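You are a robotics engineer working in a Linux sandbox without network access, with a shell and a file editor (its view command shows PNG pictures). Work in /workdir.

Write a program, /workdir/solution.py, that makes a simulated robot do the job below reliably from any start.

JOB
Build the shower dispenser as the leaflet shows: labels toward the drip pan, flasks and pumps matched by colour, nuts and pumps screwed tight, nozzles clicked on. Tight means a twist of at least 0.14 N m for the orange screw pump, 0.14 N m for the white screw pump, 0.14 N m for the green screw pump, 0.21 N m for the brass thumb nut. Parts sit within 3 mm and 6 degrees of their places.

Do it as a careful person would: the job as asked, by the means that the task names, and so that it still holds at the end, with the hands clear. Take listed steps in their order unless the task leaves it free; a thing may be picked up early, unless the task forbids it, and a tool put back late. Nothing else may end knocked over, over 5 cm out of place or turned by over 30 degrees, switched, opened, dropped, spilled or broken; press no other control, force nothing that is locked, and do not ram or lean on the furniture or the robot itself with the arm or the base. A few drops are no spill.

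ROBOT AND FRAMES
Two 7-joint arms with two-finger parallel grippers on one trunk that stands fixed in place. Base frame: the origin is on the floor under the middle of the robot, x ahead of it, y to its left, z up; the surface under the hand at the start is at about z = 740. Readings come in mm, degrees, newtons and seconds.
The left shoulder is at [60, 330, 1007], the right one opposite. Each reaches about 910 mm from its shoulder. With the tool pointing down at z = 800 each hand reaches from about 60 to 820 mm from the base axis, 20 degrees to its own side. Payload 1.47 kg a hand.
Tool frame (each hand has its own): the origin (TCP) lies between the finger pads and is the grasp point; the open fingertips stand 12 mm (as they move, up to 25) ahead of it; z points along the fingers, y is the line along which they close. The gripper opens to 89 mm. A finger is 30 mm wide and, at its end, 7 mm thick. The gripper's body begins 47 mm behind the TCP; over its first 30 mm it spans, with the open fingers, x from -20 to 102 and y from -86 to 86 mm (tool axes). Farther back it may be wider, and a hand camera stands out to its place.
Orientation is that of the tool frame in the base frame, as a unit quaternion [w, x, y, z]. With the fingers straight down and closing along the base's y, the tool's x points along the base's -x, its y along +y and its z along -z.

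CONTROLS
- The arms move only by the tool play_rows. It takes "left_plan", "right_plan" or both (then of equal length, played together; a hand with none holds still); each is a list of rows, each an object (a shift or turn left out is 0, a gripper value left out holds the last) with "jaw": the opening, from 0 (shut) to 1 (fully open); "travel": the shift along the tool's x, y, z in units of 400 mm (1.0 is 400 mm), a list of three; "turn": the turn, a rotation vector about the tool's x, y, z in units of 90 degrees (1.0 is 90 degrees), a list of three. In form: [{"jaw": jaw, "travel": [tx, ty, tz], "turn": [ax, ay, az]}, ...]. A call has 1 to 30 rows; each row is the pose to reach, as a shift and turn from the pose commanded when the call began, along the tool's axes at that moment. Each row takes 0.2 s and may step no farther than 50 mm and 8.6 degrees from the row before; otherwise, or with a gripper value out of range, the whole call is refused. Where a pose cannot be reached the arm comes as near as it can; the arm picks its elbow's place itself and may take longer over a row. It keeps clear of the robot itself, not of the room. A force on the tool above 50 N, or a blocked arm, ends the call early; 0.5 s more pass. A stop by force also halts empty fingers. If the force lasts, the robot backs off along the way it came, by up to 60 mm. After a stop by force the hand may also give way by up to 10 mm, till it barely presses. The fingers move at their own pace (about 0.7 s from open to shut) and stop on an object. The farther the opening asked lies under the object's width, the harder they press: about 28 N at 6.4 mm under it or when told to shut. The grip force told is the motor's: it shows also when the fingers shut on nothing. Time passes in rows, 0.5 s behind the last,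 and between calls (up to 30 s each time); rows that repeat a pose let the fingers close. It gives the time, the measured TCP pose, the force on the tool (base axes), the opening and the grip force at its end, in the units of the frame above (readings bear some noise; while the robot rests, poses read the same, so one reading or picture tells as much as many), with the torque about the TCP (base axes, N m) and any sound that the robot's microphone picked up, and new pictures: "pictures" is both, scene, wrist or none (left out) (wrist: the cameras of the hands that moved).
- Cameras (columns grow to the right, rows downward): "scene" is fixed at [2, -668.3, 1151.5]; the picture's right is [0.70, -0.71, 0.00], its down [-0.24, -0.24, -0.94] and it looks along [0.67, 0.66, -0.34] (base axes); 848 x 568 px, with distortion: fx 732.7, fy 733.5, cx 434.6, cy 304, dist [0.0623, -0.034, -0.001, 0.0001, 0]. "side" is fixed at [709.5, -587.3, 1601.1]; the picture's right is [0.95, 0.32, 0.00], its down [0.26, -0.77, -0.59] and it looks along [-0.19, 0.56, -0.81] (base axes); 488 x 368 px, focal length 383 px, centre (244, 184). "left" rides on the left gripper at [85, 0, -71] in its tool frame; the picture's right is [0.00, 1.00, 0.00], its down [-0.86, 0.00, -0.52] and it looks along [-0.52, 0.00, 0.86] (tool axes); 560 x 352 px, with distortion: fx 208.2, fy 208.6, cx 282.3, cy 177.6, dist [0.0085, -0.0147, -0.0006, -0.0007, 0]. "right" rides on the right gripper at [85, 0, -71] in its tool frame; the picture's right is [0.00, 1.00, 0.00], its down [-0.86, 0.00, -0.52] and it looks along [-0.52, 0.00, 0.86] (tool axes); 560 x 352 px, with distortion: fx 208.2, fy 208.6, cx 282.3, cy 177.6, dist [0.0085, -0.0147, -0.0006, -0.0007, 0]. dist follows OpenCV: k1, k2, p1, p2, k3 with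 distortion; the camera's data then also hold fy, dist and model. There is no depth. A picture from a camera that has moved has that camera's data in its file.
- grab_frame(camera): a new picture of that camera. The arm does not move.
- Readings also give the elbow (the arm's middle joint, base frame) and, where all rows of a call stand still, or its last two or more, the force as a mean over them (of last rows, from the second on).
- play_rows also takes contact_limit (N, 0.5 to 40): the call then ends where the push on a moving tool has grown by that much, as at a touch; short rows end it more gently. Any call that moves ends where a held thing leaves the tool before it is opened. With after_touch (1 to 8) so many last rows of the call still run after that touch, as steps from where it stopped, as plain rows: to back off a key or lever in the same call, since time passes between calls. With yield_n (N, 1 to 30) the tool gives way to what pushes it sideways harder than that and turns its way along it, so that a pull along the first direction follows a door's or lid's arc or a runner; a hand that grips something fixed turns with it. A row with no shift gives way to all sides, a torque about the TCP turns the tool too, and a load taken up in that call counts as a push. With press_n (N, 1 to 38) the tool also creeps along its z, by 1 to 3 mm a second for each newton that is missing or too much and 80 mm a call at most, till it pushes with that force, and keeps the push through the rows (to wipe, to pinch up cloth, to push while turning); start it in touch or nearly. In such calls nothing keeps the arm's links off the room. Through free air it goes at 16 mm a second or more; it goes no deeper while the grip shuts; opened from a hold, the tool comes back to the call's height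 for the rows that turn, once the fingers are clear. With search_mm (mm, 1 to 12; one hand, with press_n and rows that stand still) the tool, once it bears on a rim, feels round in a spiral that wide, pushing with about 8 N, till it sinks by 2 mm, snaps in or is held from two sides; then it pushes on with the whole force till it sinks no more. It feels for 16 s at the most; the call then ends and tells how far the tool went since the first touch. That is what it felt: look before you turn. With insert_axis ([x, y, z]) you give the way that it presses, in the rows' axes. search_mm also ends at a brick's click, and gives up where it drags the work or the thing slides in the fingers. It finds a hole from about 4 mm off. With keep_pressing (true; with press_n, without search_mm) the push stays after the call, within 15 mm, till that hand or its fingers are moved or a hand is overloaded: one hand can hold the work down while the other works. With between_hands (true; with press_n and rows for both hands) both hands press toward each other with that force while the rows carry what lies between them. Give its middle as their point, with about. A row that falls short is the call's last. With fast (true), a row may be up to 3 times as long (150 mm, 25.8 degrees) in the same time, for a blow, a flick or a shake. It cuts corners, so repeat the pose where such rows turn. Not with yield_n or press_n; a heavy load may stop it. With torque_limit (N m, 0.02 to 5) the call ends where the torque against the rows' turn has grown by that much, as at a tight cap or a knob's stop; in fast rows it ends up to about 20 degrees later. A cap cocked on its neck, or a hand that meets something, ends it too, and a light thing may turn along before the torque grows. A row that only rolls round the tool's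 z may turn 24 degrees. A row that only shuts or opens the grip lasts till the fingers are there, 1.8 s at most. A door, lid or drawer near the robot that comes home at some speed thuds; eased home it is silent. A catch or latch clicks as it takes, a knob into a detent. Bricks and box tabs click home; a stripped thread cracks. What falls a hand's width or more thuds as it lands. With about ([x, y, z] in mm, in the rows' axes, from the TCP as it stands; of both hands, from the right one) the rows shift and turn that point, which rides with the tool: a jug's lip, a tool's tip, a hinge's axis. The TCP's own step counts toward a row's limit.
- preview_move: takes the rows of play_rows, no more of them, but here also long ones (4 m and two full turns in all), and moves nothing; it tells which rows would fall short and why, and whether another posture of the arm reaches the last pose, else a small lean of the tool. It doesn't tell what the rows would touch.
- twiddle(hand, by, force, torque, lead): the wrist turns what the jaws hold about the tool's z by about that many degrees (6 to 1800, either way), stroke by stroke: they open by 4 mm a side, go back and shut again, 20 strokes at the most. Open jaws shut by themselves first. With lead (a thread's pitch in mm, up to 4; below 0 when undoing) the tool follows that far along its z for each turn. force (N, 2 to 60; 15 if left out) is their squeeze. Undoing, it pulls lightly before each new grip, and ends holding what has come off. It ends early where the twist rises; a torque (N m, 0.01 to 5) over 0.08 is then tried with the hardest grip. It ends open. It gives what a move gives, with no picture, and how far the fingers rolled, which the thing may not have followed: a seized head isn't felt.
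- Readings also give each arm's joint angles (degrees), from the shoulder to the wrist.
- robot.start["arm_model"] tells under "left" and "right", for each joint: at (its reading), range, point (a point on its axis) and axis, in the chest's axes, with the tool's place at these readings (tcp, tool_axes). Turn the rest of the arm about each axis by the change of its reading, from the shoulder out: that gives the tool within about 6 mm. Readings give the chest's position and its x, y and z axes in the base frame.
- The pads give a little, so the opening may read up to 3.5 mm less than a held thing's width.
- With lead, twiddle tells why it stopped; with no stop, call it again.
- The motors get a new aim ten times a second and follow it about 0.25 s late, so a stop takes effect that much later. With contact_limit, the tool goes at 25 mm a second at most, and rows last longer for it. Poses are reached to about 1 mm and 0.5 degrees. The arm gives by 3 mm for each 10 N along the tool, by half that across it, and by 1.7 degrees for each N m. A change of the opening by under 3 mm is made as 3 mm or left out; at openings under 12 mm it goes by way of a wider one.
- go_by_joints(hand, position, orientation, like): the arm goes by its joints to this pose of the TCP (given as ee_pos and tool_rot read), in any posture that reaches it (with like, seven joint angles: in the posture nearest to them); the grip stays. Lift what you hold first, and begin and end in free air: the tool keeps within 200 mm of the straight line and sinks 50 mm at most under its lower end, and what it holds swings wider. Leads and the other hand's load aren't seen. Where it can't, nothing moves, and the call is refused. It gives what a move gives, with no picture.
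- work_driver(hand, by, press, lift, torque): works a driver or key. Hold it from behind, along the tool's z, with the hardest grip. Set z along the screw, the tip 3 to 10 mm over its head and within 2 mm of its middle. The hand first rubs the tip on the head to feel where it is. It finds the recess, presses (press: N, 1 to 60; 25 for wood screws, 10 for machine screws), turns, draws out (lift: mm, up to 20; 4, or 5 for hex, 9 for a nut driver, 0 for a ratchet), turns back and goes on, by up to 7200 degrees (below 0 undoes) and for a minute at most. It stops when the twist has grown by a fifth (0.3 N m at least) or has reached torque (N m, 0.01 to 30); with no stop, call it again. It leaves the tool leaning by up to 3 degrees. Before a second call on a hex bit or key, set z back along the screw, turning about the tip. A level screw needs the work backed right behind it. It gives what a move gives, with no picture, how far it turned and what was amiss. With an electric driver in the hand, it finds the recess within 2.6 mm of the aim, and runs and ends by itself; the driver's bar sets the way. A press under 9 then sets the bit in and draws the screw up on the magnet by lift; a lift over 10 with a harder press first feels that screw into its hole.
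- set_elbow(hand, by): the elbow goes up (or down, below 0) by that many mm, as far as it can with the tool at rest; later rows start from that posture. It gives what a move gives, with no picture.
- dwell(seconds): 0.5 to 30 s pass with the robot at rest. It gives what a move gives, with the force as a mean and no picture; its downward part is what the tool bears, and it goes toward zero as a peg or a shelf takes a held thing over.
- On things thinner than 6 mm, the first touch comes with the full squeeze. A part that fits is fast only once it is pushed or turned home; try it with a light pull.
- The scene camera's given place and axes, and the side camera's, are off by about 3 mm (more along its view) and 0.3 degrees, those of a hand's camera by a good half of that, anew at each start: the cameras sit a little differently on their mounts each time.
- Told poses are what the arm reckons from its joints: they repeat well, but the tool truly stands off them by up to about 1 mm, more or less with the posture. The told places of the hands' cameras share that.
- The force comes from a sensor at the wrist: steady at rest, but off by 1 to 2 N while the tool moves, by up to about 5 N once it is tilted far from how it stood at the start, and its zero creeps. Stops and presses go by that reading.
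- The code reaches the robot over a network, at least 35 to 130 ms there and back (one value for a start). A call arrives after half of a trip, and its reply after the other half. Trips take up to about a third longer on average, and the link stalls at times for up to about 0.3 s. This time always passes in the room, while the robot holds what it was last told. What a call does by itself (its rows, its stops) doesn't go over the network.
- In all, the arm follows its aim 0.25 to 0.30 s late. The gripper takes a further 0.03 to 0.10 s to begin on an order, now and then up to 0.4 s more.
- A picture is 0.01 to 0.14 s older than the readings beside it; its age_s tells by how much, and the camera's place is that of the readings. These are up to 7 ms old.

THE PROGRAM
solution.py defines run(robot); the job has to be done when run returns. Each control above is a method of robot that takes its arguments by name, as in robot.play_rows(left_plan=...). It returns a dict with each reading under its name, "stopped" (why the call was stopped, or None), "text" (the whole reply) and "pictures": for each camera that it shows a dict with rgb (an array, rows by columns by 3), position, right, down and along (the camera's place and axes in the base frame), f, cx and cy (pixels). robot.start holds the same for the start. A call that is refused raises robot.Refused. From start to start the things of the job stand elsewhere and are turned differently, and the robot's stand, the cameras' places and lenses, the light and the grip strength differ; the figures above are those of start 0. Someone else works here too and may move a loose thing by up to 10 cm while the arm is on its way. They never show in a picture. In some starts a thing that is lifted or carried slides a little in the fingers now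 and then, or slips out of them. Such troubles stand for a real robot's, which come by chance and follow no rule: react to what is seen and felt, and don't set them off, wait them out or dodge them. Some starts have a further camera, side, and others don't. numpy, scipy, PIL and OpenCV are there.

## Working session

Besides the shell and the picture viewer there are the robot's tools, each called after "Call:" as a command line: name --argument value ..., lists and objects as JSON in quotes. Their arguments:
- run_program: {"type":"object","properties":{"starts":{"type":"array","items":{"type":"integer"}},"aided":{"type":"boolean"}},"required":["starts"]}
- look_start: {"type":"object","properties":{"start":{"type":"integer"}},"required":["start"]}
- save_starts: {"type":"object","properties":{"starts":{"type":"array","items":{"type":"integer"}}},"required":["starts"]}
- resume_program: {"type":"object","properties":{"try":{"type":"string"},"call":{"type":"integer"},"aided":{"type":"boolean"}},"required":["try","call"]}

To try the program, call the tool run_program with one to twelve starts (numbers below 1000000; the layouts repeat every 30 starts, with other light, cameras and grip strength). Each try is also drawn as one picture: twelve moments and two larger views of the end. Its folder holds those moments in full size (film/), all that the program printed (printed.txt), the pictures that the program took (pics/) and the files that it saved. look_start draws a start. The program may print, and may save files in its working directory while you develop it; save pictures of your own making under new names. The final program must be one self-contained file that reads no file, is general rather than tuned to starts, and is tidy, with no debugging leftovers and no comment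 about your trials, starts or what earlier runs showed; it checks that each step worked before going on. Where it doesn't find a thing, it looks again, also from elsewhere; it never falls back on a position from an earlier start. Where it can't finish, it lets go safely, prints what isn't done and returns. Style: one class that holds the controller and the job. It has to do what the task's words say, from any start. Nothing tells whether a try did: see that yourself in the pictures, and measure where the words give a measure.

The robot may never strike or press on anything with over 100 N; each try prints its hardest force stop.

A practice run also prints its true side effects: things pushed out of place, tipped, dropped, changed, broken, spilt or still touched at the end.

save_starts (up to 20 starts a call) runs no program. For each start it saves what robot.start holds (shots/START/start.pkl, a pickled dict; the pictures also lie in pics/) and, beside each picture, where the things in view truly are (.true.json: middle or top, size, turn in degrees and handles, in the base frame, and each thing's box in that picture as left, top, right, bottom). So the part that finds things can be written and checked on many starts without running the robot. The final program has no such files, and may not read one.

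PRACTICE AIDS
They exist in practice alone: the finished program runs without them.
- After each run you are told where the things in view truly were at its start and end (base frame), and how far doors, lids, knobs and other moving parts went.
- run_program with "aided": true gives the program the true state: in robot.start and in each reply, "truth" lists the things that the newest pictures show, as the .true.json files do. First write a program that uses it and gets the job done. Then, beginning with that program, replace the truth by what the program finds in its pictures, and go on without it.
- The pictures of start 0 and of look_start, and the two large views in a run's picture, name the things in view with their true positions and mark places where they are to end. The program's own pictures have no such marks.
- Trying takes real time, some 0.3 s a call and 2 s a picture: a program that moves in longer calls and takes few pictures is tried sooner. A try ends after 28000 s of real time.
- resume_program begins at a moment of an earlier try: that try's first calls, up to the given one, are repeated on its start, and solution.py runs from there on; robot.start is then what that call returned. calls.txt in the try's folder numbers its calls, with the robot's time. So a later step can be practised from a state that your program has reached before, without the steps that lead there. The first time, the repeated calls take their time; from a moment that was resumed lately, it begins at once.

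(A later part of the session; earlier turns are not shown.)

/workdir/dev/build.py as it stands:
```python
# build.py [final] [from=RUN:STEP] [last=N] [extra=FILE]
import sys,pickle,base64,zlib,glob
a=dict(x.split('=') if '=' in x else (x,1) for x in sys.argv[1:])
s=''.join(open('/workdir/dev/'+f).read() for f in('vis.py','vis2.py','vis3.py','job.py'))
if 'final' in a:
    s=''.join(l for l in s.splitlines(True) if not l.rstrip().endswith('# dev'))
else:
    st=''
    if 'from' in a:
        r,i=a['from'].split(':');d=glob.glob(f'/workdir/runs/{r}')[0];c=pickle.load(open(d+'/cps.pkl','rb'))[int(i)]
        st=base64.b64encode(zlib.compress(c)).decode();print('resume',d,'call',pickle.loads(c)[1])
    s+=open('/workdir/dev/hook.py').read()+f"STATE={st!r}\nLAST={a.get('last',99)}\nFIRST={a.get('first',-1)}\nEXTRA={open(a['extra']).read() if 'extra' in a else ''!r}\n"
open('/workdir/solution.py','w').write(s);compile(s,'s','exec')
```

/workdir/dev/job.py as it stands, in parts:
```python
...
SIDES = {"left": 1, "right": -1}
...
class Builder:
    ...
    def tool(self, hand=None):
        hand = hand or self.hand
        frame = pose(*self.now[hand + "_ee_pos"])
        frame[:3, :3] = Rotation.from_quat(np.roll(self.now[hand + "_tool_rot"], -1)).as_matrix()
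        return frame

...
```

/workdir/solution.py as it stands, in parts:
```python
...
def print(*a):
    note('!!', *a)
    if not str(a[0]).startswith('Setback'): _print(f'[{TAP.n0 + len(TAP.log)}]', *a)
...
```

```bash
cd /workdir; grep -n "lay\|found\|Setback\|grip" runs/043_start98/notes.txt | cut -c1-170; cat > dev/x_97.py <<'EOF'
robot.n0=614; b.hand='left'; b.aim={h:b.tool(h) for h in SIDES}
EOF
python3 dev/build.py from=042_start97:200 last=7 extra=dev/x_97.py; sed -n 400,410p runs/042_start97/notes.txt | cut -c1-220
```

```text
28:[344] found the grid (468.9 398.7 762.1|24.6 -127.9 11.6) 130 [459.1  394.76 753.37] 0.46
32:[345] lay (508.7 425.0 756.6|-0.0 -90.0 0.0) 90 tilts 54 40
35:[354]  grip 15.3 (0.1 0.2 0.1|0.1 0.3 0.0)
66:[399] found the grid (512.9 424.0 755.9|0.1 -86.7 -0.1) 87 [499.2  424.04 756.68] 0.6
67:[399] !! Setback: the grid does not stand yet.
70:[400] lay (479.9 425.0 740.1|0.0 0.3 -0.0) 0 tilts 60 27
73:[407]  grip 24.0 (0.4 0.2 0.1|-0.2 -0.2 0.0)
104:[453] found the grid (480.3 424.9 740.0|0.0 0.0 0.3) 0 [480.25 424.87 753.7 ] 0.72
109:[466]  grip 6.0 (0.2 0.2 -0.1|-0.1 -0.1 -0.1)
resume /workdir/runs/042_start97 call 647
[608]   judge (480.2 297.7 846.5|98.4 150.7 -0.1) tilt 180 q0.89 e325 s0.99
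[608]   judge (480.2 297.7 846.4|150.7 -98.4 0.0) tilt 180 q0.89 e325 s0.99
[608]   judge (480.2 297.6 740.4|-0.0 -0.0 -66.3) tilt 0 q0.89 e326 s0.99
[608] found the sleeve (480.2 297.6 740.0|0.0 0.0 113.7) 0 [480.19 297.6  793.  ] 0.89
[610] plan ('left', 0, 285) 3.2
[613] short (585.0 -53.9 933.8|127.3 -127.3 -0.0) (581.6 -40.3 932.7|134.6 -119.0 -0.4) [175.5, -70.1, -89.4, 67.4, -71.3, 98.2, -18.5] left hand out of reach, approached as far as the arm can: row 10 (row 10: joint 1 at
[614] !! Setback: the left hand did not get where it should.
[616] plan ('left', 0, 300) 3.3
[617] short (585.0 -53.9 933.8|127.3 -127.3 -0.0) (582.1 -40.7 932.4|133.8 -120.1 0.5) [175.1, -68.6, -91.4, 68.1, -69.4, 96.3, -19.6] left hand out of reach, approached as far as the arm can: row 1 (row 1: joint 1 at it
[618] !! Setback: the left hand did not get where it should.
[620] plan ('left', 0, 270) 3.3
```

Call:
resume_program --try "042_start97" --call 614

```text
start 97: the program ran to its end; ended at 1568 s after 65 calls; force stops 0; side effects: none; picture: runs/044_start97/film.png
truly, at the start (base frame, mm): dispenser base middle [594.0, -33.0, 809.0], turned -90.0 degrees; square shampoo flask middle [636.0, 372.0, 803.0], turned -106.0 degrees; square conditioner flask middle [716.0, 225.0, 803.0], turned -58.0 degrees; square body wash flask middle [637.0, 202.0, 803.0], turned -96.0 degrees; yoke plate middle [715.0, 0.0, 759.0], turned -90.0 degrees; post sleeve middle [617.0, 149.0, 793.0], turned -86.0 degrees; post sleeve middle [439.0, 309.0, 793.0], turned -87.0 degrees; blue drip pan middle [512.0, 246.0, 750.0], turned -91.0 degrees; drip grid middle [442.0, -3.0, 755.0], turned -93.0 degrees; orange screw pump middle [670.0, -300.0, 803.0], turned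 -90.0 degrees; black nozzle middle [571.0, -237.0, 749.0], turned -77.0 degrees; white screw pump middle [670.0, -360.0, 803.0], turned -90.0 degrees; black nozzle middle [490.0, -302.0, 749.0], turned -101.0 degrees; green screw pump middle [670.0, -240.0, 803.0], turned -90.0 degrees; black nozzle middle [466.0, -404.0, 749.0], turned -83.0 degrees; brass thumb nut middle [481.0, -162.0, 750.0], turned -89.0 degrees
truly, at the end (base frame, mm): dispenser base middle [594.0, -33.0, 809.0], turned -90.0 degrees; square shampoo flask middle [624.0, 34.0, 816.0], turned -90.0 degrees; square conditioner flask middle [623.0, -34.0, 816.0], turned -90.0 degrees; square body wash flask middle [623.0, -102.0, 816.0], turned -90.0 degrees; yoke plate middle [450.0, 50.0, 743.0], turned -90.0 degrees; post sleeve middle [624.0, 88.0, 805.0], turned -87.0 degrees; post sleeve middle [623.0, -155.0, 805.0], turned 21.0 degrees; blue drip pan middle [561.0, -34.0, 762.0], turned -90.0 degrees; drip grid middle [560.0, -33.0, 771.0], turned -90.0 degrees; orange screw pump middle [670.0, -300.0, 803.0], turned -90.0 degrees; black nozzle middle [571.0, -237.0, 749.0], turned -77.0 degrees; white screw pump middle [670.0, -360.0, 803.0], turned -90.0 degrees; black nozzle middle [490.0, -302.0, 749.0], turned -101.0 degrees; green screw pump middle [670.0, -240.0, 803.0], turned -90.0 degrees; black nozzle middle [466.0, -404.0, 749.0], turned -83.0 degrees; brass thumb nut middle [481.0, -162.0, 750.0], turned -89.0 degrees
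[679] ^^^^^^^^^^^^
  File "solution.py", line 2046, in persist
    if i >= LAST: raise SystemExit('last')
                  ^^^^^^^^^^^^^^^^^^^^^^^^
SystemExit: last
```

```bash
cd /workdir; grep -n "unfold\|Setback" runs/044_start97/notes.txt | cut -c1-170; mkdir -p bak7; cp dev/vis.py dev/vis2.py dev/vis3.py dev/job.py bak7/; python3 dev/build.py final; wc -l solution.py; awk 'length>120{print FILENAME": "FNR": "length}' solution.py; grep -n "note(\|DEV\|# dev\|traceback\|show(" solution.py; python3 -m pyflakes solution.py 2>&1 | head; python3 - <<'EOF'
import ast,re
s=open('/workdir/solution.py').read();t=ast.parse(s)
names=set()
for n in ast.walk(t):
    if isinstance(n,(ast.FunctionDef,ast.ClassDef)): names.add(n.name)
for n in t.body:
    if isinstance(n,ast.Assign):
        for x in ast.walk(n.targets[0]):
            if isinstance(x,ast.Name): names.add(x.id)
    if isinstance(n,(ast.Import,ast.ImportFrom)):
        for a in n.names: names.add(a.asname or a.name)
print('unused:',[n for n in names if len(re.findall(r'\b'+n+r'\b',s))<2])
# unused locals
for f in ast.walk(t):
    if isinstance(f,ast.FunctionDef):
        st={x.id for x in ast.walk(f) if isinstance(x,ast.Name) and isinstance(x.ctx,ast.Store)}|{a.arg for a in f.args.args}
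        ld={x.id for x in ast.walk(f) if isinstance(x,ast.Name) and isinstance(x.ctx,ast.Load)}
        u=st-ld-{'_','self'}
        if u: print(f.name,u)
import builtins
g={}; exec(compile(s,'s','exec'),g)
for f in ast.walk(t):
    if isinstance(f,ast.FunctionDef):
        pass
allst={x.id for x in ast.walk(t) if isinstance(x,ast.Name) and isinstance(x.ctx,ast.Store)}|{a.arg for f in ast.walk(t) if isinstance(f,(ast.FunctionDef,ast.Lambda)) for a in f.args.args+f.args.kwonlyargs+[x for x in (f.args.kwarg,f.args.vararg) if x]}|names
print('undefined:',{x.id for x in ast.walk(t) if isinstance(x,ast.Name) and x.id not in allst and x.id not in g and not hasattr(builtins,x.id)})
EOF
```

```text
2:[615] unfold [175.5, -68.3, -91.9, 67.6, -68.8, 96.6, -19.4]
3:[618] unfolded [-12.6, -24.8, 0.7, 119.1, 0.4, 85.8, -152.0] 
1972 solution.py
python3.13: No module named pyflakes
unused: ['run', '__init__']
undefined: {'setback'}
```

```bash
cd /workdir; sed -n 200,650p solution.py
```

```text
    size = np.array(view.image.shape[1::-1])
    return (points[..., 2] > 25) & ((pixels > border) & (pixels < size - 1 - border)).all(-1)


def pick_pixels(image, pixels, smooth=cv2.INTER_LINEAR):
    return cv2.remap(image, pixels.astype(np.float32), None, smooth, borderMode=cv2.BORDER_REPLICATE)


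def cast(things, eye, rays):
    """Depth, colour and (thing, solid) number of what rays from the eye meet first."""
    depth, colour = np.full(len(rays), 1e9), np.zeros((len(rays), 3))
    owner = np.full((len(rays), 2), -1)
    for number, thing in enumerate(things):
        shape, local = thing.shape, inverse(thing.pose)
        start, half = carry(local, eye) - shape[:, MIDDLE], shape[:, HALF]
        way = rays @ local[:3, :3].T + 1e-9
        along = -way @ start.T
        near = np.flatnonzero(((start ** 2).sum(1) - along ** 2 < (half ** 2).sum(1)).any(1))
        if not len(near):
            continue
        way = way[near, None]
        walls_at = np.sort([(-half - start) / way, (half - start) / way], axis=0)
        a, b = (way[..., :2] ** 2).sum(-1), (way[..., :2] * start[:, :2]).sum(-1)
        root = np.sqrt(np.maximum(b * b - a * ((start[:, :2] ** 2).sum(-1) - half[:, 0] ** 2), 0))
        is_rod = shape[:, ROUND] > 0
        enter = np.maximum(walls_at[0, ..., 2], np.where(is_rod, (-b - root) / a, walls_at[0, ..., :2].max(-1)))
        leave = np.minimum(walls_at[1, ..., 2], np.where(is_rod, (-b + root) / a, walls_at[1, ..., :2].min(-1)))
        hits = np.where((enter < leave) & (enter > 0), enter, np.inf)
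        first = hits.min(1) < depth[near]
        solid, near = hits.argmin(1)[first], near[first]
        depth[near], colour[near] = hits.min(1)[first], shape[solid, COLOUR]
        owner[near, 0], owner[near, 1] = number, solid
        steep = abs(thing.pose[2, walls_at[0, first, solid].argmax(-1)]) < 0.6
        colour[near[steep & has_colour(shape[solid], "steel")]] = np.log(MIRRORED)
    return depth, colour, owner


def edge_points(shape, eye, spacing):
    """Solid number, place (in half sizes) and direction of points along a shape's edges."""
    found = []
    for number, solid in enumerate(shape):
        half, lines = solid[HALF], []
        if solid[ROUND]:
            angle = np.linspace(0, 2 * np.pi, max(12, int(2 * np.pi * half[0] / spacing)), endpoint=False)
            cos, sin, zero = np.cos(angle), np.sin(angle), 0 * angle
            for level in (-1, 1) if half[2] > 0.5 else (1,):
                found.append(np.c_[zero + number, cos, sin, zero + level, -sin, cos, zero])
            x, y = eye[:2] - solid[1:3]
            if np.hypot(x, y) > 1.05 * half[0]:
                rims = np.arctan2(y, x) + np.array([-1, 1]) * np.arccos(half[0] / np.hypot(x, y))
                lines = [(2, (np.cos(rim), np.sin(rim), 0)) for rim in rims]
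        else:
            lines = [(axis, np.insert(corner, axis, 0))
                     for axis in range(3) for corner in itertools.product((-1, 1), repeat=2)]
        for axis, middle in lines:
            count = int(2 * (half[axis] - solid[BEVEL]) / spacing)
            line = np.tile(np.r_[number, middle, np.eye(3)[axis]], (count, 1))
            line[:, 1 + axis] = ((2 * np.arange(count) + 1 - count) * spacing / 2) / half[axis]
            found.append(line)
    found = np.vstack(found)
    return found[:, 0].astype(int), found[:, 1:4], found[:, 4:]


def scenery(view, part, others):
    """The part, and after it all that may hide it in the view."""
    hand = Record(shape=gripper_shape(view.opening), pose=view.tool)
    return [part, hand] + [other for other in others if other is not part]


def trace(view, part, others, span):
    """Looks for the part's visible edges within span pixels of where its pose puts them.

    For each edge point it gives the strength of the edges found across it, where the strongest
    lies, and by how many pixels the point moves for a shift or turn of the part.
    """
    camera = view.tool @ view.mount
    local = inverse(camera) @ part.pose
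    eye = inverse(local)[:3, 3]
    spacing = np.clip(np.linalg.norm(eye - part.shape[0, MIDDLE]) / 80, 1.2, 5)
    number, place, tangent = edge_points(part.shape, eye, spacing)
    solid = part.shape[number]
    point = solid[:, MIDDLE] + place * solid[:, HALF]
    outward, ray = place * (1 - abs(tangent)), unit(point - eye)
    outward[solid[:, ROUND] > 0] = place[solid[:, ROUND] > 0]
    normal = np.cross(ray, tangent)
    keep = in_picture(view, carry(local, point)) & (np.linalg.norm(normal, axis=1) > 0.25)
    normal = unit(normal) * np.sign((normal * outward).sum(1, keepdims=True) + 1e-9)

    # An edge counts where the model shows one clear change of colour, away from the fingers.
    things = scenery(view, part, others)
    rays = unit(ray + np.array([-0.001, 0.001, -0.011, 0.011])[:, None, None] * normal)
    depth, colour, owner = (found.reshape(4, len(ray), -1) for found in
                            cast(things, camera[:3, 3], rays.reshape(-1, 3) @ part.pose[:3, :3].T))
    change = (colour[1] - colour[0]) @ TONES.T
    keep &= (owner[0, :, 0] == 0) & (owner[0, :, 1] == number) & (depth[1, :, 0] > depth[0, :, 0] - 4)
    keep &= (np.linalg.norm(change, axis=1) > 0.05) & (abs(colour[:2] - colour[2:]).sum((0, 2)) < 0.01)
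    keep &= owner[3, :, 0] != 1
    if not keep.any():
        return None
    bevel = solid[:, [BEVEL]] * ((solid[:, [ROUND]] == 0) | (tangent[:, 2:] == 0))
    point += bevel * (normal - outward) * ((normal * outward).min(1, keepdims=True) > -0.05)
    point, tangent, normal, change = point[keep], tangent[keep], normal[keep], change[keep]

    pixel = project(view, carry(local, point))
    moves = np.stack([project(view, carry(local, point + 0.1 * axis)) - pixel for axis in np.eye(3)], -1) * 10
    across = unit(np.einsum("nij,nj->ni", moves, tangent)[:, ::-1] * [-1, 1])
    slope = np.einsum("ni,nij->nj", across, moves)
    side = np.sign((slope * normal).sum(1, keepdims=True))
    across, slope = across * side, slope * side

    offsets = np.arange(-span - 1, span + 1.01, SAMPLE)
    profile = pick_pixels(view.image, pixel[:, None] + offsets[:, None] * across[:, None], cv2.INTER_CUBIC)
    tones = np.log(profile.clip(0) + 8) @ TONES.T
    rise = np.linalg.norm(profile[:, 8:] - profile[:, :-8], axis=-1)
    likeness = (unit(tones[:, 8:] - tones[:, :-8]) * unit(change)[:, None]).sum(-1).clip(0)
    before, here, after = rise[:, :-2], rise[:, 1:-1], rise[:, 2:]
    strength = (here * likeness[:, 1:-1]) * ((here > before) & (here >= after))
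    offset = offsets[5:-5] + SAMPLE * (0.5 * (before - after) / np.minimum(before - 2 * here + after, -1e-6))
    best = np.arange(len(point)), (strength * (1 - 0.5 * (offsets[5:-5] / span) ** 2)).argmax(1)
    strength = strength ** 2 / (strength ** 2 + 14 ** 2)
    return Record(strength=strength, offset=offset[best].clip(-span, span), weight=strength[best],
                  lever=np.c_[slope, np.radians(np.cross(point, slope))], pixel=pixel)


def sweep(strength, lever):
    """The step, within two units of each freedom, that brings the most edge points onto edges."""
    chance = np.random.default_rng(0)
    best, rows = np.zeros(lever.shape[1]), np.arange(len(lever))
    for size, blur in ((2.0, 1.6), (0.7, 1.0), (0.25, 0.6)):
        gain = ndimage.gaussian_filter1d(strength, blur / SAMPLE, axis=1, mode="constant") * blur / SAMPLE * 2.5
        gain = np.pad(gain.clip(0, 1), ((0, 0), (1, 1)))
        steps = best + size * chance.uniform(-1, 1, (1500, len(best))) * (np.arange(1500) > 0)[:, None]
        column = np.rint(steps @ lever.T / SAMPLE + (gain.shape[1] - 1) / 2).astype(int)
        score = gain[rows, column.clip(0, gain.shape[1] - 1)].mean(1) - 0.003 * (steps ** 2).sum(1)
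        best = steps[score.argmax()]
    return best


def settle(lever, offset, weight, taken, slack):
    """A robust least squares step; the steps taken so far are pulled gently back to zero."""
    step = np.zeros(len(taken))
    for _ in range(8):
        trust = weight / (1 + ((offset - lever @ step) / slack) ** 2) ** 2
        step = np.linalg.solve(lever.T @ (lever * trust[:, None]) + np.eye(len(taken)),
                               lever.T @ (trust * offset) - taken)
    return step


def gather(traces, name):
    return np.concatenate([getattr(found, name) for found in traces])


def fit(part, views, others, freedoms):
    """Moves the part's pose onto its edges in the views and tells how well it fits, 0 to 1.

    Each row of freedoms is a shift and turn in the part's frame, as large as is likely.
    """
    freedoms = np.atleast_2d(freedoms).astype(float)
    freedoms = freedoms[abs(freedoms).sum(1) > 0]
    start, taken, span = part.pose, np.zeros(len(freedoms)), 2
    for stage in ("size", "sweep", 3, 2, 1.5):
        traces = [found for view in views if (found := trace(view, part, others, span))]
        if sum(len(found.offset) for found in traces) < 12:
            part.pose = start
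            return 0.0
        lever, offset, weight = gather(traces, "lever") @ freedoms.T, gather(traces, "offset"), gather(traces, "weight")
        if stage == "size":
            span = int(np.clip(2 * np.percentile(np.linalg.norm(lever, axis=1), 80) + 2, 3, 30))
            continue
        if stage == "sweep":
            thin = slice(None, None, 1 + len(lever) // 500)
            step, span = sweep(gather(traces, "strength")[thin], lever[thin]), 3
        else:
            step, span = settle(lever, offset, weight, taken, stage / 2), 2
        taken += step
        part.pose = start @ twist(taken @ freedoms)
    return float(np.mean(weight * (abs(offset - lever @ step) < 0.9)))


def calibrate(views, base, others):
    """Where one hand's camera truly sits, from its views of the base."""
    loose, base_loose = np.diag([3, 3, 3, 0.25, 0.25, 0.25]), np.diag([3, 3, 0.05, 0.02, 0.02, 1])
    taken, start, to_camera = np.zeros(12), base.pose, pose(*MOUNT[:3, 3])
    for span in (7, 5, 3, 2, 1.5):
        rows = []
        for view in views:
            if found := trace(view, base, others, span):
                frame = inverse(base.pose) @ view.tool @ to_camera
                slope = found.lever[:, :3]
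                turn = found.lever[:, 3:] - np.radians(np.cross(frame[:3, 3], slope))
                found.lever = np.c_[-np.c_[slope @ frame[:3, :3], turn @ frame[:3, :3]] @ loose,
                                    found.lever @ base_loose]
                rows.append(found)
        taken += settle(gather(rows, "lever"), gather(rows, "offset"), gather(rows, "weight"), taken, span / 2)
        base.pose = start @ twist(taken[6:] @ base_loose)
        mount = to_camera @ twist(taken[:6] @ loose) @ inverse(to_camera) @ MOUNT
        for view in views:
            view.mount = mount
    return mount


def edge_field(view, blur):
    """Each pixel's edge direction, as a vector of the doubled angle that is short where there is none."""
    x, y = (cv2.Sobel(np.log(view.image.clip(0) + 20), -1, *order) / 8 for order in ((1, 0), (0, 1)))
    field = np.dstack([(x * x - y * y).sum(-1), (2 * x * y).sum(-1)]) / ((x * x + y * y).sum(-1)[..., None] + 0.05 ** 2)
    return cv2.GaussianBlur(field, (0, 0), blur)


def slide_between(first, second, shape, held):
    """How a held shape has slid or turned between the pads from one view to another.

    Gives the motion in the tool's frame, or None if the shape is not to be found again.
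    """
    lens, pads = first.lens, fingertip(first.opening) - 8
    v, u = np.nonzero(cv2.Canny(np.uint8(first.image.clip(0, 255)), 20, 40)[:-22])
    rays = unit(np.c_[(u + 0.5 - lens["cx"]) / lens["f"], (v + 0.5 - lens["cy"]) / lens["f"], np.ones(len(u))])
    grown = shape.copy()
    grown[:, HALF] += 0.6
    things = [Record(shape=grown, pose=held), Record(shape=gripper_shape(first.opening - 3), pose=np.eye(4))]
    depth, _, owner = cast(things, first.mount[:3, 3], rays @ first.mount[:3, :3].T)
    points = (rays * depth[:, None])[owner[:, 0] == 0]
    if len(points) < 20:
        return None
    points = points[::1 + len(points) // 500]
    edges = pick_pixels(edge_field(first, 0.3), project(first, points)[None])[0]
    x, y, z = (carry(first.mount, points) - pads * UP).T

    def matches(steps, field):
        along, down, turn = steps.T[..., None]
        cos, sin = np.cos(np.radians(turn)), np.sin(np.radians(turn))
        moved = np.dstack([cos * x + sin * z + along, y + 0 * turn, cos * z - sin * x + down + pads])
        found = pick_pixels(field, project(second, carry(inverse(second.mount), moved)))
        return (found * edges).sum((1, 2)) / (edges ** 2).sum()

    chance, downward = np.random.default_rng(0), unit(-second.tool[2, [0, 2, 1]] * [1, 1, 0])
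    steps = chance.normal(size=(8000, 3)) * [2, 1.5, 4] + chance.uniform(-4, 22, (8000, 1)).clip(0) * downward
    for size, blur in ((1.0, 2.0), (0.4, 1.0), (0.15, 0.5)):
        field = edge_field(second, blur)
        aside = steps - (steps @ downward).clip(0)[:, None] * downward
        scores = np.concatenate([matches(some, field) for some in np.array_split(steps, 30)])
        best = steps[np.argsort(scores - 0.04 * np.log1p(aside ** 2 @ [0.4, 0.2, 0.1]))[-20:]]
        steps = np.vstack([best, (best + size * chance.normal(size=(50, 20, 3))).reshape(-1, 3)])
    moved, still = matches(np.array([best[-1], [0, 0, 0]]), field)
    if moved < 0.2:
        return None
    along, down, turn = best[-1] * (moved > still + 0.08)
    return twist([along, 0, down + pads, 0, turn, 0]) @ pose(z=-pads)


# ------------------------------------------------------------------------ search by colour

TABLE_Z, CELL, LEAN = 740.0, 2.5, 45.0
AREA = np.stack(np.meshgrid(np.arange(320, 920, CELL), np.arange(-600, 600, CELL), indexing="ij"), -1)
# Per kind: the heights at which its outline is looked for, and the period of its symmetry.
OUTLINES = {
    "base": ([15], 360), "pan": ([2, 18], 180), "grid": ([14], 180), "yoke": ([5], 180),
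    "flask": ([15, 60, 100], 90), "sleeve": ([10, 50, 100], 0), "nut": ([12], 0),
    "pump": ([12], 0), "nozzle": ([14], 360),
}


def cells_of(points):
    cells = np.rint((points[..., :2] - AREA[0, 0]) / CELL).astype(int).clip(0, np.array(AREA.shape[:2]) - 1)
    return cells[..., 0], cells[..., 1]


def table_colours(view):
    """Brightness, redness and yellowness of all pixels, and of those where the table should be."""
    floor = np.c_[AREA[30:190:2, ::2].reshape(-1, 2), np.full(80 * 240, TABLE_Z)]
    floor = carry(inverse(view.tool @ view.mount), floor)
    tones = np.log(view.image.clip(0) + 4) @ np.float32([[1 / 3, 1, 0], [1 / 3, -1, 1], [1 / 3, 0, -1]])
    table = pick_pixels(tones, project(view, floor[in_picture(view, floor)])[None])[0]
    return tones, table[table[:, 0] > np.percentile(table[:, 0], 85) - 0.6]


def table_tint(views):
    return np.median([np.median(table_colours(view)[1][:, 1:], axis=0) for view in views], axis=0)


def colour_masks(view):
    """Which pixels show which colour, and under None which are not hidden by the hand."""
    if view.masks is None:
        tones, table = table_colours(view)
        likest = np.argsort(np.linalg.norm(table[:, 1:] - view.tint, axis=1))[:1 + len(table) // 5]
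        light, u, v = np.moveaxis(tones - [np.median(table[likest, 0]), *view.tint], -1, 0)
        pale = (light > -0.6) & (-0.2 < u) & (-0.3 < v) & (u + v < -0.085)
        free = np.ones(light.shape, np.uint8)
        free[-22:] = 0
        fingers = gripper_shape(view.opening)[:8].copy()
        fingers[:, HALF] += 2
        for outline in project(view, carry(inverse(view.mount), corners_of(fingers))):
            cv2.fillConvexPoly(free, cv2.convexHull(outline.astype(np.int32)), 0)
        dark = (light < -0.65) & (abs(u) < 0.25) & (abs(v) < 0.35) & (u + v < 0.26)
        masks = {"black": dark, "steel": pale, "white": pale,
                 "orange": (u > 0.33) & (v > 0.25), "brass": (0 < u) & (u < 0.33) & (v > 0.45),
                 "green": (u < -0.3) & (v > -0.08), "blue": (u < -0.2) & (v < -0.25), None: free}
        view.masks = {name: (mask * free).astype(np.float32) for name, mask in masks.items()}
    return view.masks


def colour_layer(views, colour, height):
    """For each cell of a level plane, the share of the views that show the colour there."""
    total, votes = np.zeros((2, *AREA.shape[:2]))
    plane = np.dstack([AREA, np.full(AREA.shape[:2], height)])
    for view in views:
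        points = carry(inverse(view.tool @ view.mount), plane)
        pixels, masks = project(view, points), colour_masks(view)
        weight = in_picture(view, points) * (300 / np.linalg.norm(points, axis=-1).clip(200)) ** 3
        total = total + weight * pick_pixels(masks[colour], pixels)
        votes = votes + weight * pick_pixels(masks[None], pixels)
    return (total / (votes + 0.05)).astype(np.float32)


def distance_to(shape, points):
    """Distance of points in a shape's frame from its surface, below zero inside."""
    away = abs(points[..., None, :] - shape[:, MIDDLE])
    out = away - shape[:, HALF]
    radial = np.hypot(away[..., 0], away[..., 1]) - shape[:, 4]
    out[..., :2] = np.where(shape[:, [ROUND]] > 0, np.stack([radial, 0 * radial - 1e3], -1), out[..., :2])
    return (np.linalg.norm(out.clip(0), axis=-1) + out.max(-1).clip(None, 0)).min(-1)


def likely_places(part, views, foot, taken, count):
    """Upright poses at which the part's colour has the part's outline, the best first."""
    heights, period = OUTLINES[part.kind]
    solids = part.shape[has_colour(part.shape, part.colour)]
    size = int(np.linalg.norm(abs(solids[:, 1:3]) + solids[:, 4:6], axis=1).max() / CELL) + 5
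    cells = np.stack(np.meshgrid(*[np.arange(-size, size + 1) * CELL] * 2, [0], indexing="ij"), -1)[:, :, 0]
    layer = np.mean([colour_layer(views, part.colour, TABLE_Z + foot + height) for height in heights], 0)
    solids = solids[abs(solids[:, 3] - heights[0]) <= solids[:, 6]]
    solids[:, 6] = 1e3
    yaws = np.arange(-period / 2, period / 2, 5 if size > 30 else 15) if period else np.zeros(1)
    scores = []
    for yaw in yaws:
        gap = distance_to(solids, carry(pose(yaw=-yaw), cells))
        inside, around = gap < 0.5, (gap > 3) & (gap < 11)
        scores.append(cv2.filter2D(layer, -1, (inside / inside.sum() - around / around.sum()).astype(np.float32)))
    score, turn = np.max(scores, 0), yaws[np.argmax(scores, 0)]
    for other in taken:
        points = carry(inverse(other.pose), np.dstack([AREA, np.full(score.shape, TABLE_Z)]))
        low, high = (other.shape[0, MIDDLE] + side * (other.shape[0, HALF] + 6) for side in (-1, 1))
        score[((points > low) & (points < high))[..., :2].all(-1)] = 0
    places = []
    while len(places) < count and score.max() > 0.12:
        cell = np.unravel_index(score.argmax(), score.shape)
        places.append((float(score[cell]), pose(*AREA[cell], TABLE_Z + foot, turn[cell])))
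        score[np.linalg.norm(AREA - AREA[cell], axis=-1) < 22 + size * CELL / 4] = 0
    return places


def on_table(part, shift=4.0, rise=0.0):
    """The freedoms of a part that may only have been pushed about."""
    axes, middle = part.pose[:3, :3], part.shape[0, MIDDLE]
    length = np.linalg.norm((corners_of(part.shape) - middle) @ axes[:2].T, axis=-1).max()
    turn = axes[2] * min(12, 70 * shift / length) * (OUTLINES[part.kind][1] > 0 or abs(axes[2, 2]) < 0.98)
    return np.vstack([np.c_[axes * [[shift], [shift], [rise]], np.zeros((3, 3))],
                      np.r_[np.radians(np.cross(middle, turn)), turn]])


def hidden_share(part, eye, others):
    """How much of a part other things hide from an eye."""
    rays = carry(part.pose, 0.6 * corners_of(part.shape[:1])[0] + 0.4 * part.shape[0, MIDDLE]) - eye
    depth = cast([other for other in others if other is not part], eye, unit(rays))[0]
    return np.mean(depth < np.linalg.norm(rays, axis=1) - 3)


def views_of(part, views, count, others=()):
    """The views that show the part best."""
    def distance(view):
        camera = view.tool @ view.mount
        middle = carry(inverse(camera), middle_of(part))
        if not in_picture(view, middle, 12):
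            return np.inf
        free = pick_pixels(colour_masks(view)[None], project(view, middle)[None, None]).item()
        return np.linalg.norm(middle) + 300 * (1 - free) + 400 * hidden_share(part, camera[:3, 3], others)
    return [view for view in sorted(views, key=distance)[:count] if distance(view) < np.inf]


def colour_share(part, views, others):
    """The share of the part's visible surface that shows its colour (nan if it is hidden)."""
    own = has_colour(part.shape, part.colour)
    spread = np.random.default_rng(0).uniform(-0.8, 0.8, (120, 1, 3))
    points = carry(part.pose, (part.shape[own, MIDDLE] + spread * part.shape[own, HALF]).reshape(-1, 3))
    shown = []
    for view in views:
        camera = view.tool @ view.mount
        local = carry(inverse(camera), points)
        owner = cast(scenery(view, part, others), camera[:3, 3], unit(points - camera[:3, 3]))[2]
        masks, pixels = colour_masks(view), project(view, local)[None]
        seen = in_picture(view, local) & (owner[:, 0] == 0) & (pick_pixels(masks[None], pixels)[0] > 0.9)
        shown += list(pick_pixels(masks[part.colour], pixels)[0][seen][own[owner[seen, 1]]])
    return np.mean(shown) if len(shown) > 0.25 * len(points) else np.nan


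def search(part, views, others, foot=0.0):
    """Looks for the part all over the table; gives it the best pose and tells how well that fits."""
    places, best = likely_places(part, views, foot, others, 3), (0.0, 0.0, part.pose)
    for (score, place), turn in itertools.product(places, (0, 30, 60) if part.kind == "flask" else [0]):
        if score > 0.5 * places[0][0]:
            part.pose = place @ pose(yaw=turn)
            quality = fit(part, views_of(part, views, 4), others, on_table(part))
            best = max(best, (quality * score, quality, part.pose), key=lambda found: found[0])
    part.pose = best[2]
    return best[1]


def leaflet_in(views):
    """The pose of the leaflet, which leans back behind the work: at its foot the table turns white."""
    layer, line = colour_layer(views, "white", TABLE_Z), np.outer(np.arange(-205, 206, 10), [0, 1, 0])

    def contrast(place):
        behind, before = (layer[cells_of(carry(place, line + [x, 0, 0]))] for x in (4, -4))
        return (behind - before).sum()

    places = itertools.product(range(750, 890, 4), range(-160, 161, 10), [TABLE_Z], range(-24, 25, 2))
    return max(itertools.starmap(pose, places), key=contrast) @ twist([0, 0, 0, 0, LEAN, 0])


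def label_marks(flask, views, others):
    """For each side of the flask, how much print the views show on it (nan where none sees it)."""
    across, height = np.meshgrid(np.arange(-13, 13.1, 1.0), np.arange(30, 90.1, 1.0))
    marks = []
    for side in range(4):
        face, found = flask.pose @ pose(yaw=90 * side), []
        points = carry(face, np.dstack([0 * across - 22, across, height]))
        for view in views:
            camera = view.tool @ view.mount
            rays = points - camera[:3, 3]
            local = carry(inverse(camera), points)
            sharpness = unit(rays[30, 13]) @ face[:3, 0] / np.linalg.norm(rays[30, 13])
            if sharpness > 1 / 900 and in_picture(view, local).all():
                owner = cast(scenery(view, flask, others), camera[:3, 3], unit(rays.reshape(-1, 3)))[2]
                seen = owner[:, 0].reshape(height.shape) == 0
                rows = ndimage.binary_erosion(seen[:, 4:-4].all(1), iterations=3, border_value=1)
                if rows.mean() > 0.6:
                    shade = np.log(pick_pixels(view.image, project(view, local))[:, 7:-7].mean((1, 2)) + 4)
                    shade -= ndimage.gaussian_filter1d(shade, 5, mode="nearest")
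                    found.append((sharpness, np.std(shade[rows])))
        marks.append(max(found)[1] if found else np.nan)
    return np.array(marks)


def pocket_colours(base, views):
    """Which flask belongs in which pocket, by the coloured dots on the pockets' floors."""
    dot = np.stack(np.meshgrid(np.arange(-10, 11, 2), np.arange(-10, 11, 2), [PLATE]), -1).reshape(1, -1, 3)

    def shown(colour, y):
        points = carry(base.pose @ pose(FLASK_X, y), dot)
        return sum(pick_pixels(colour_masks(view)[colour],
                               project(view, carry(inverse(view.tool @ view.mount), points))).mean()
                   for view in views_of(base, views, 4)) * (colour != "white")
```

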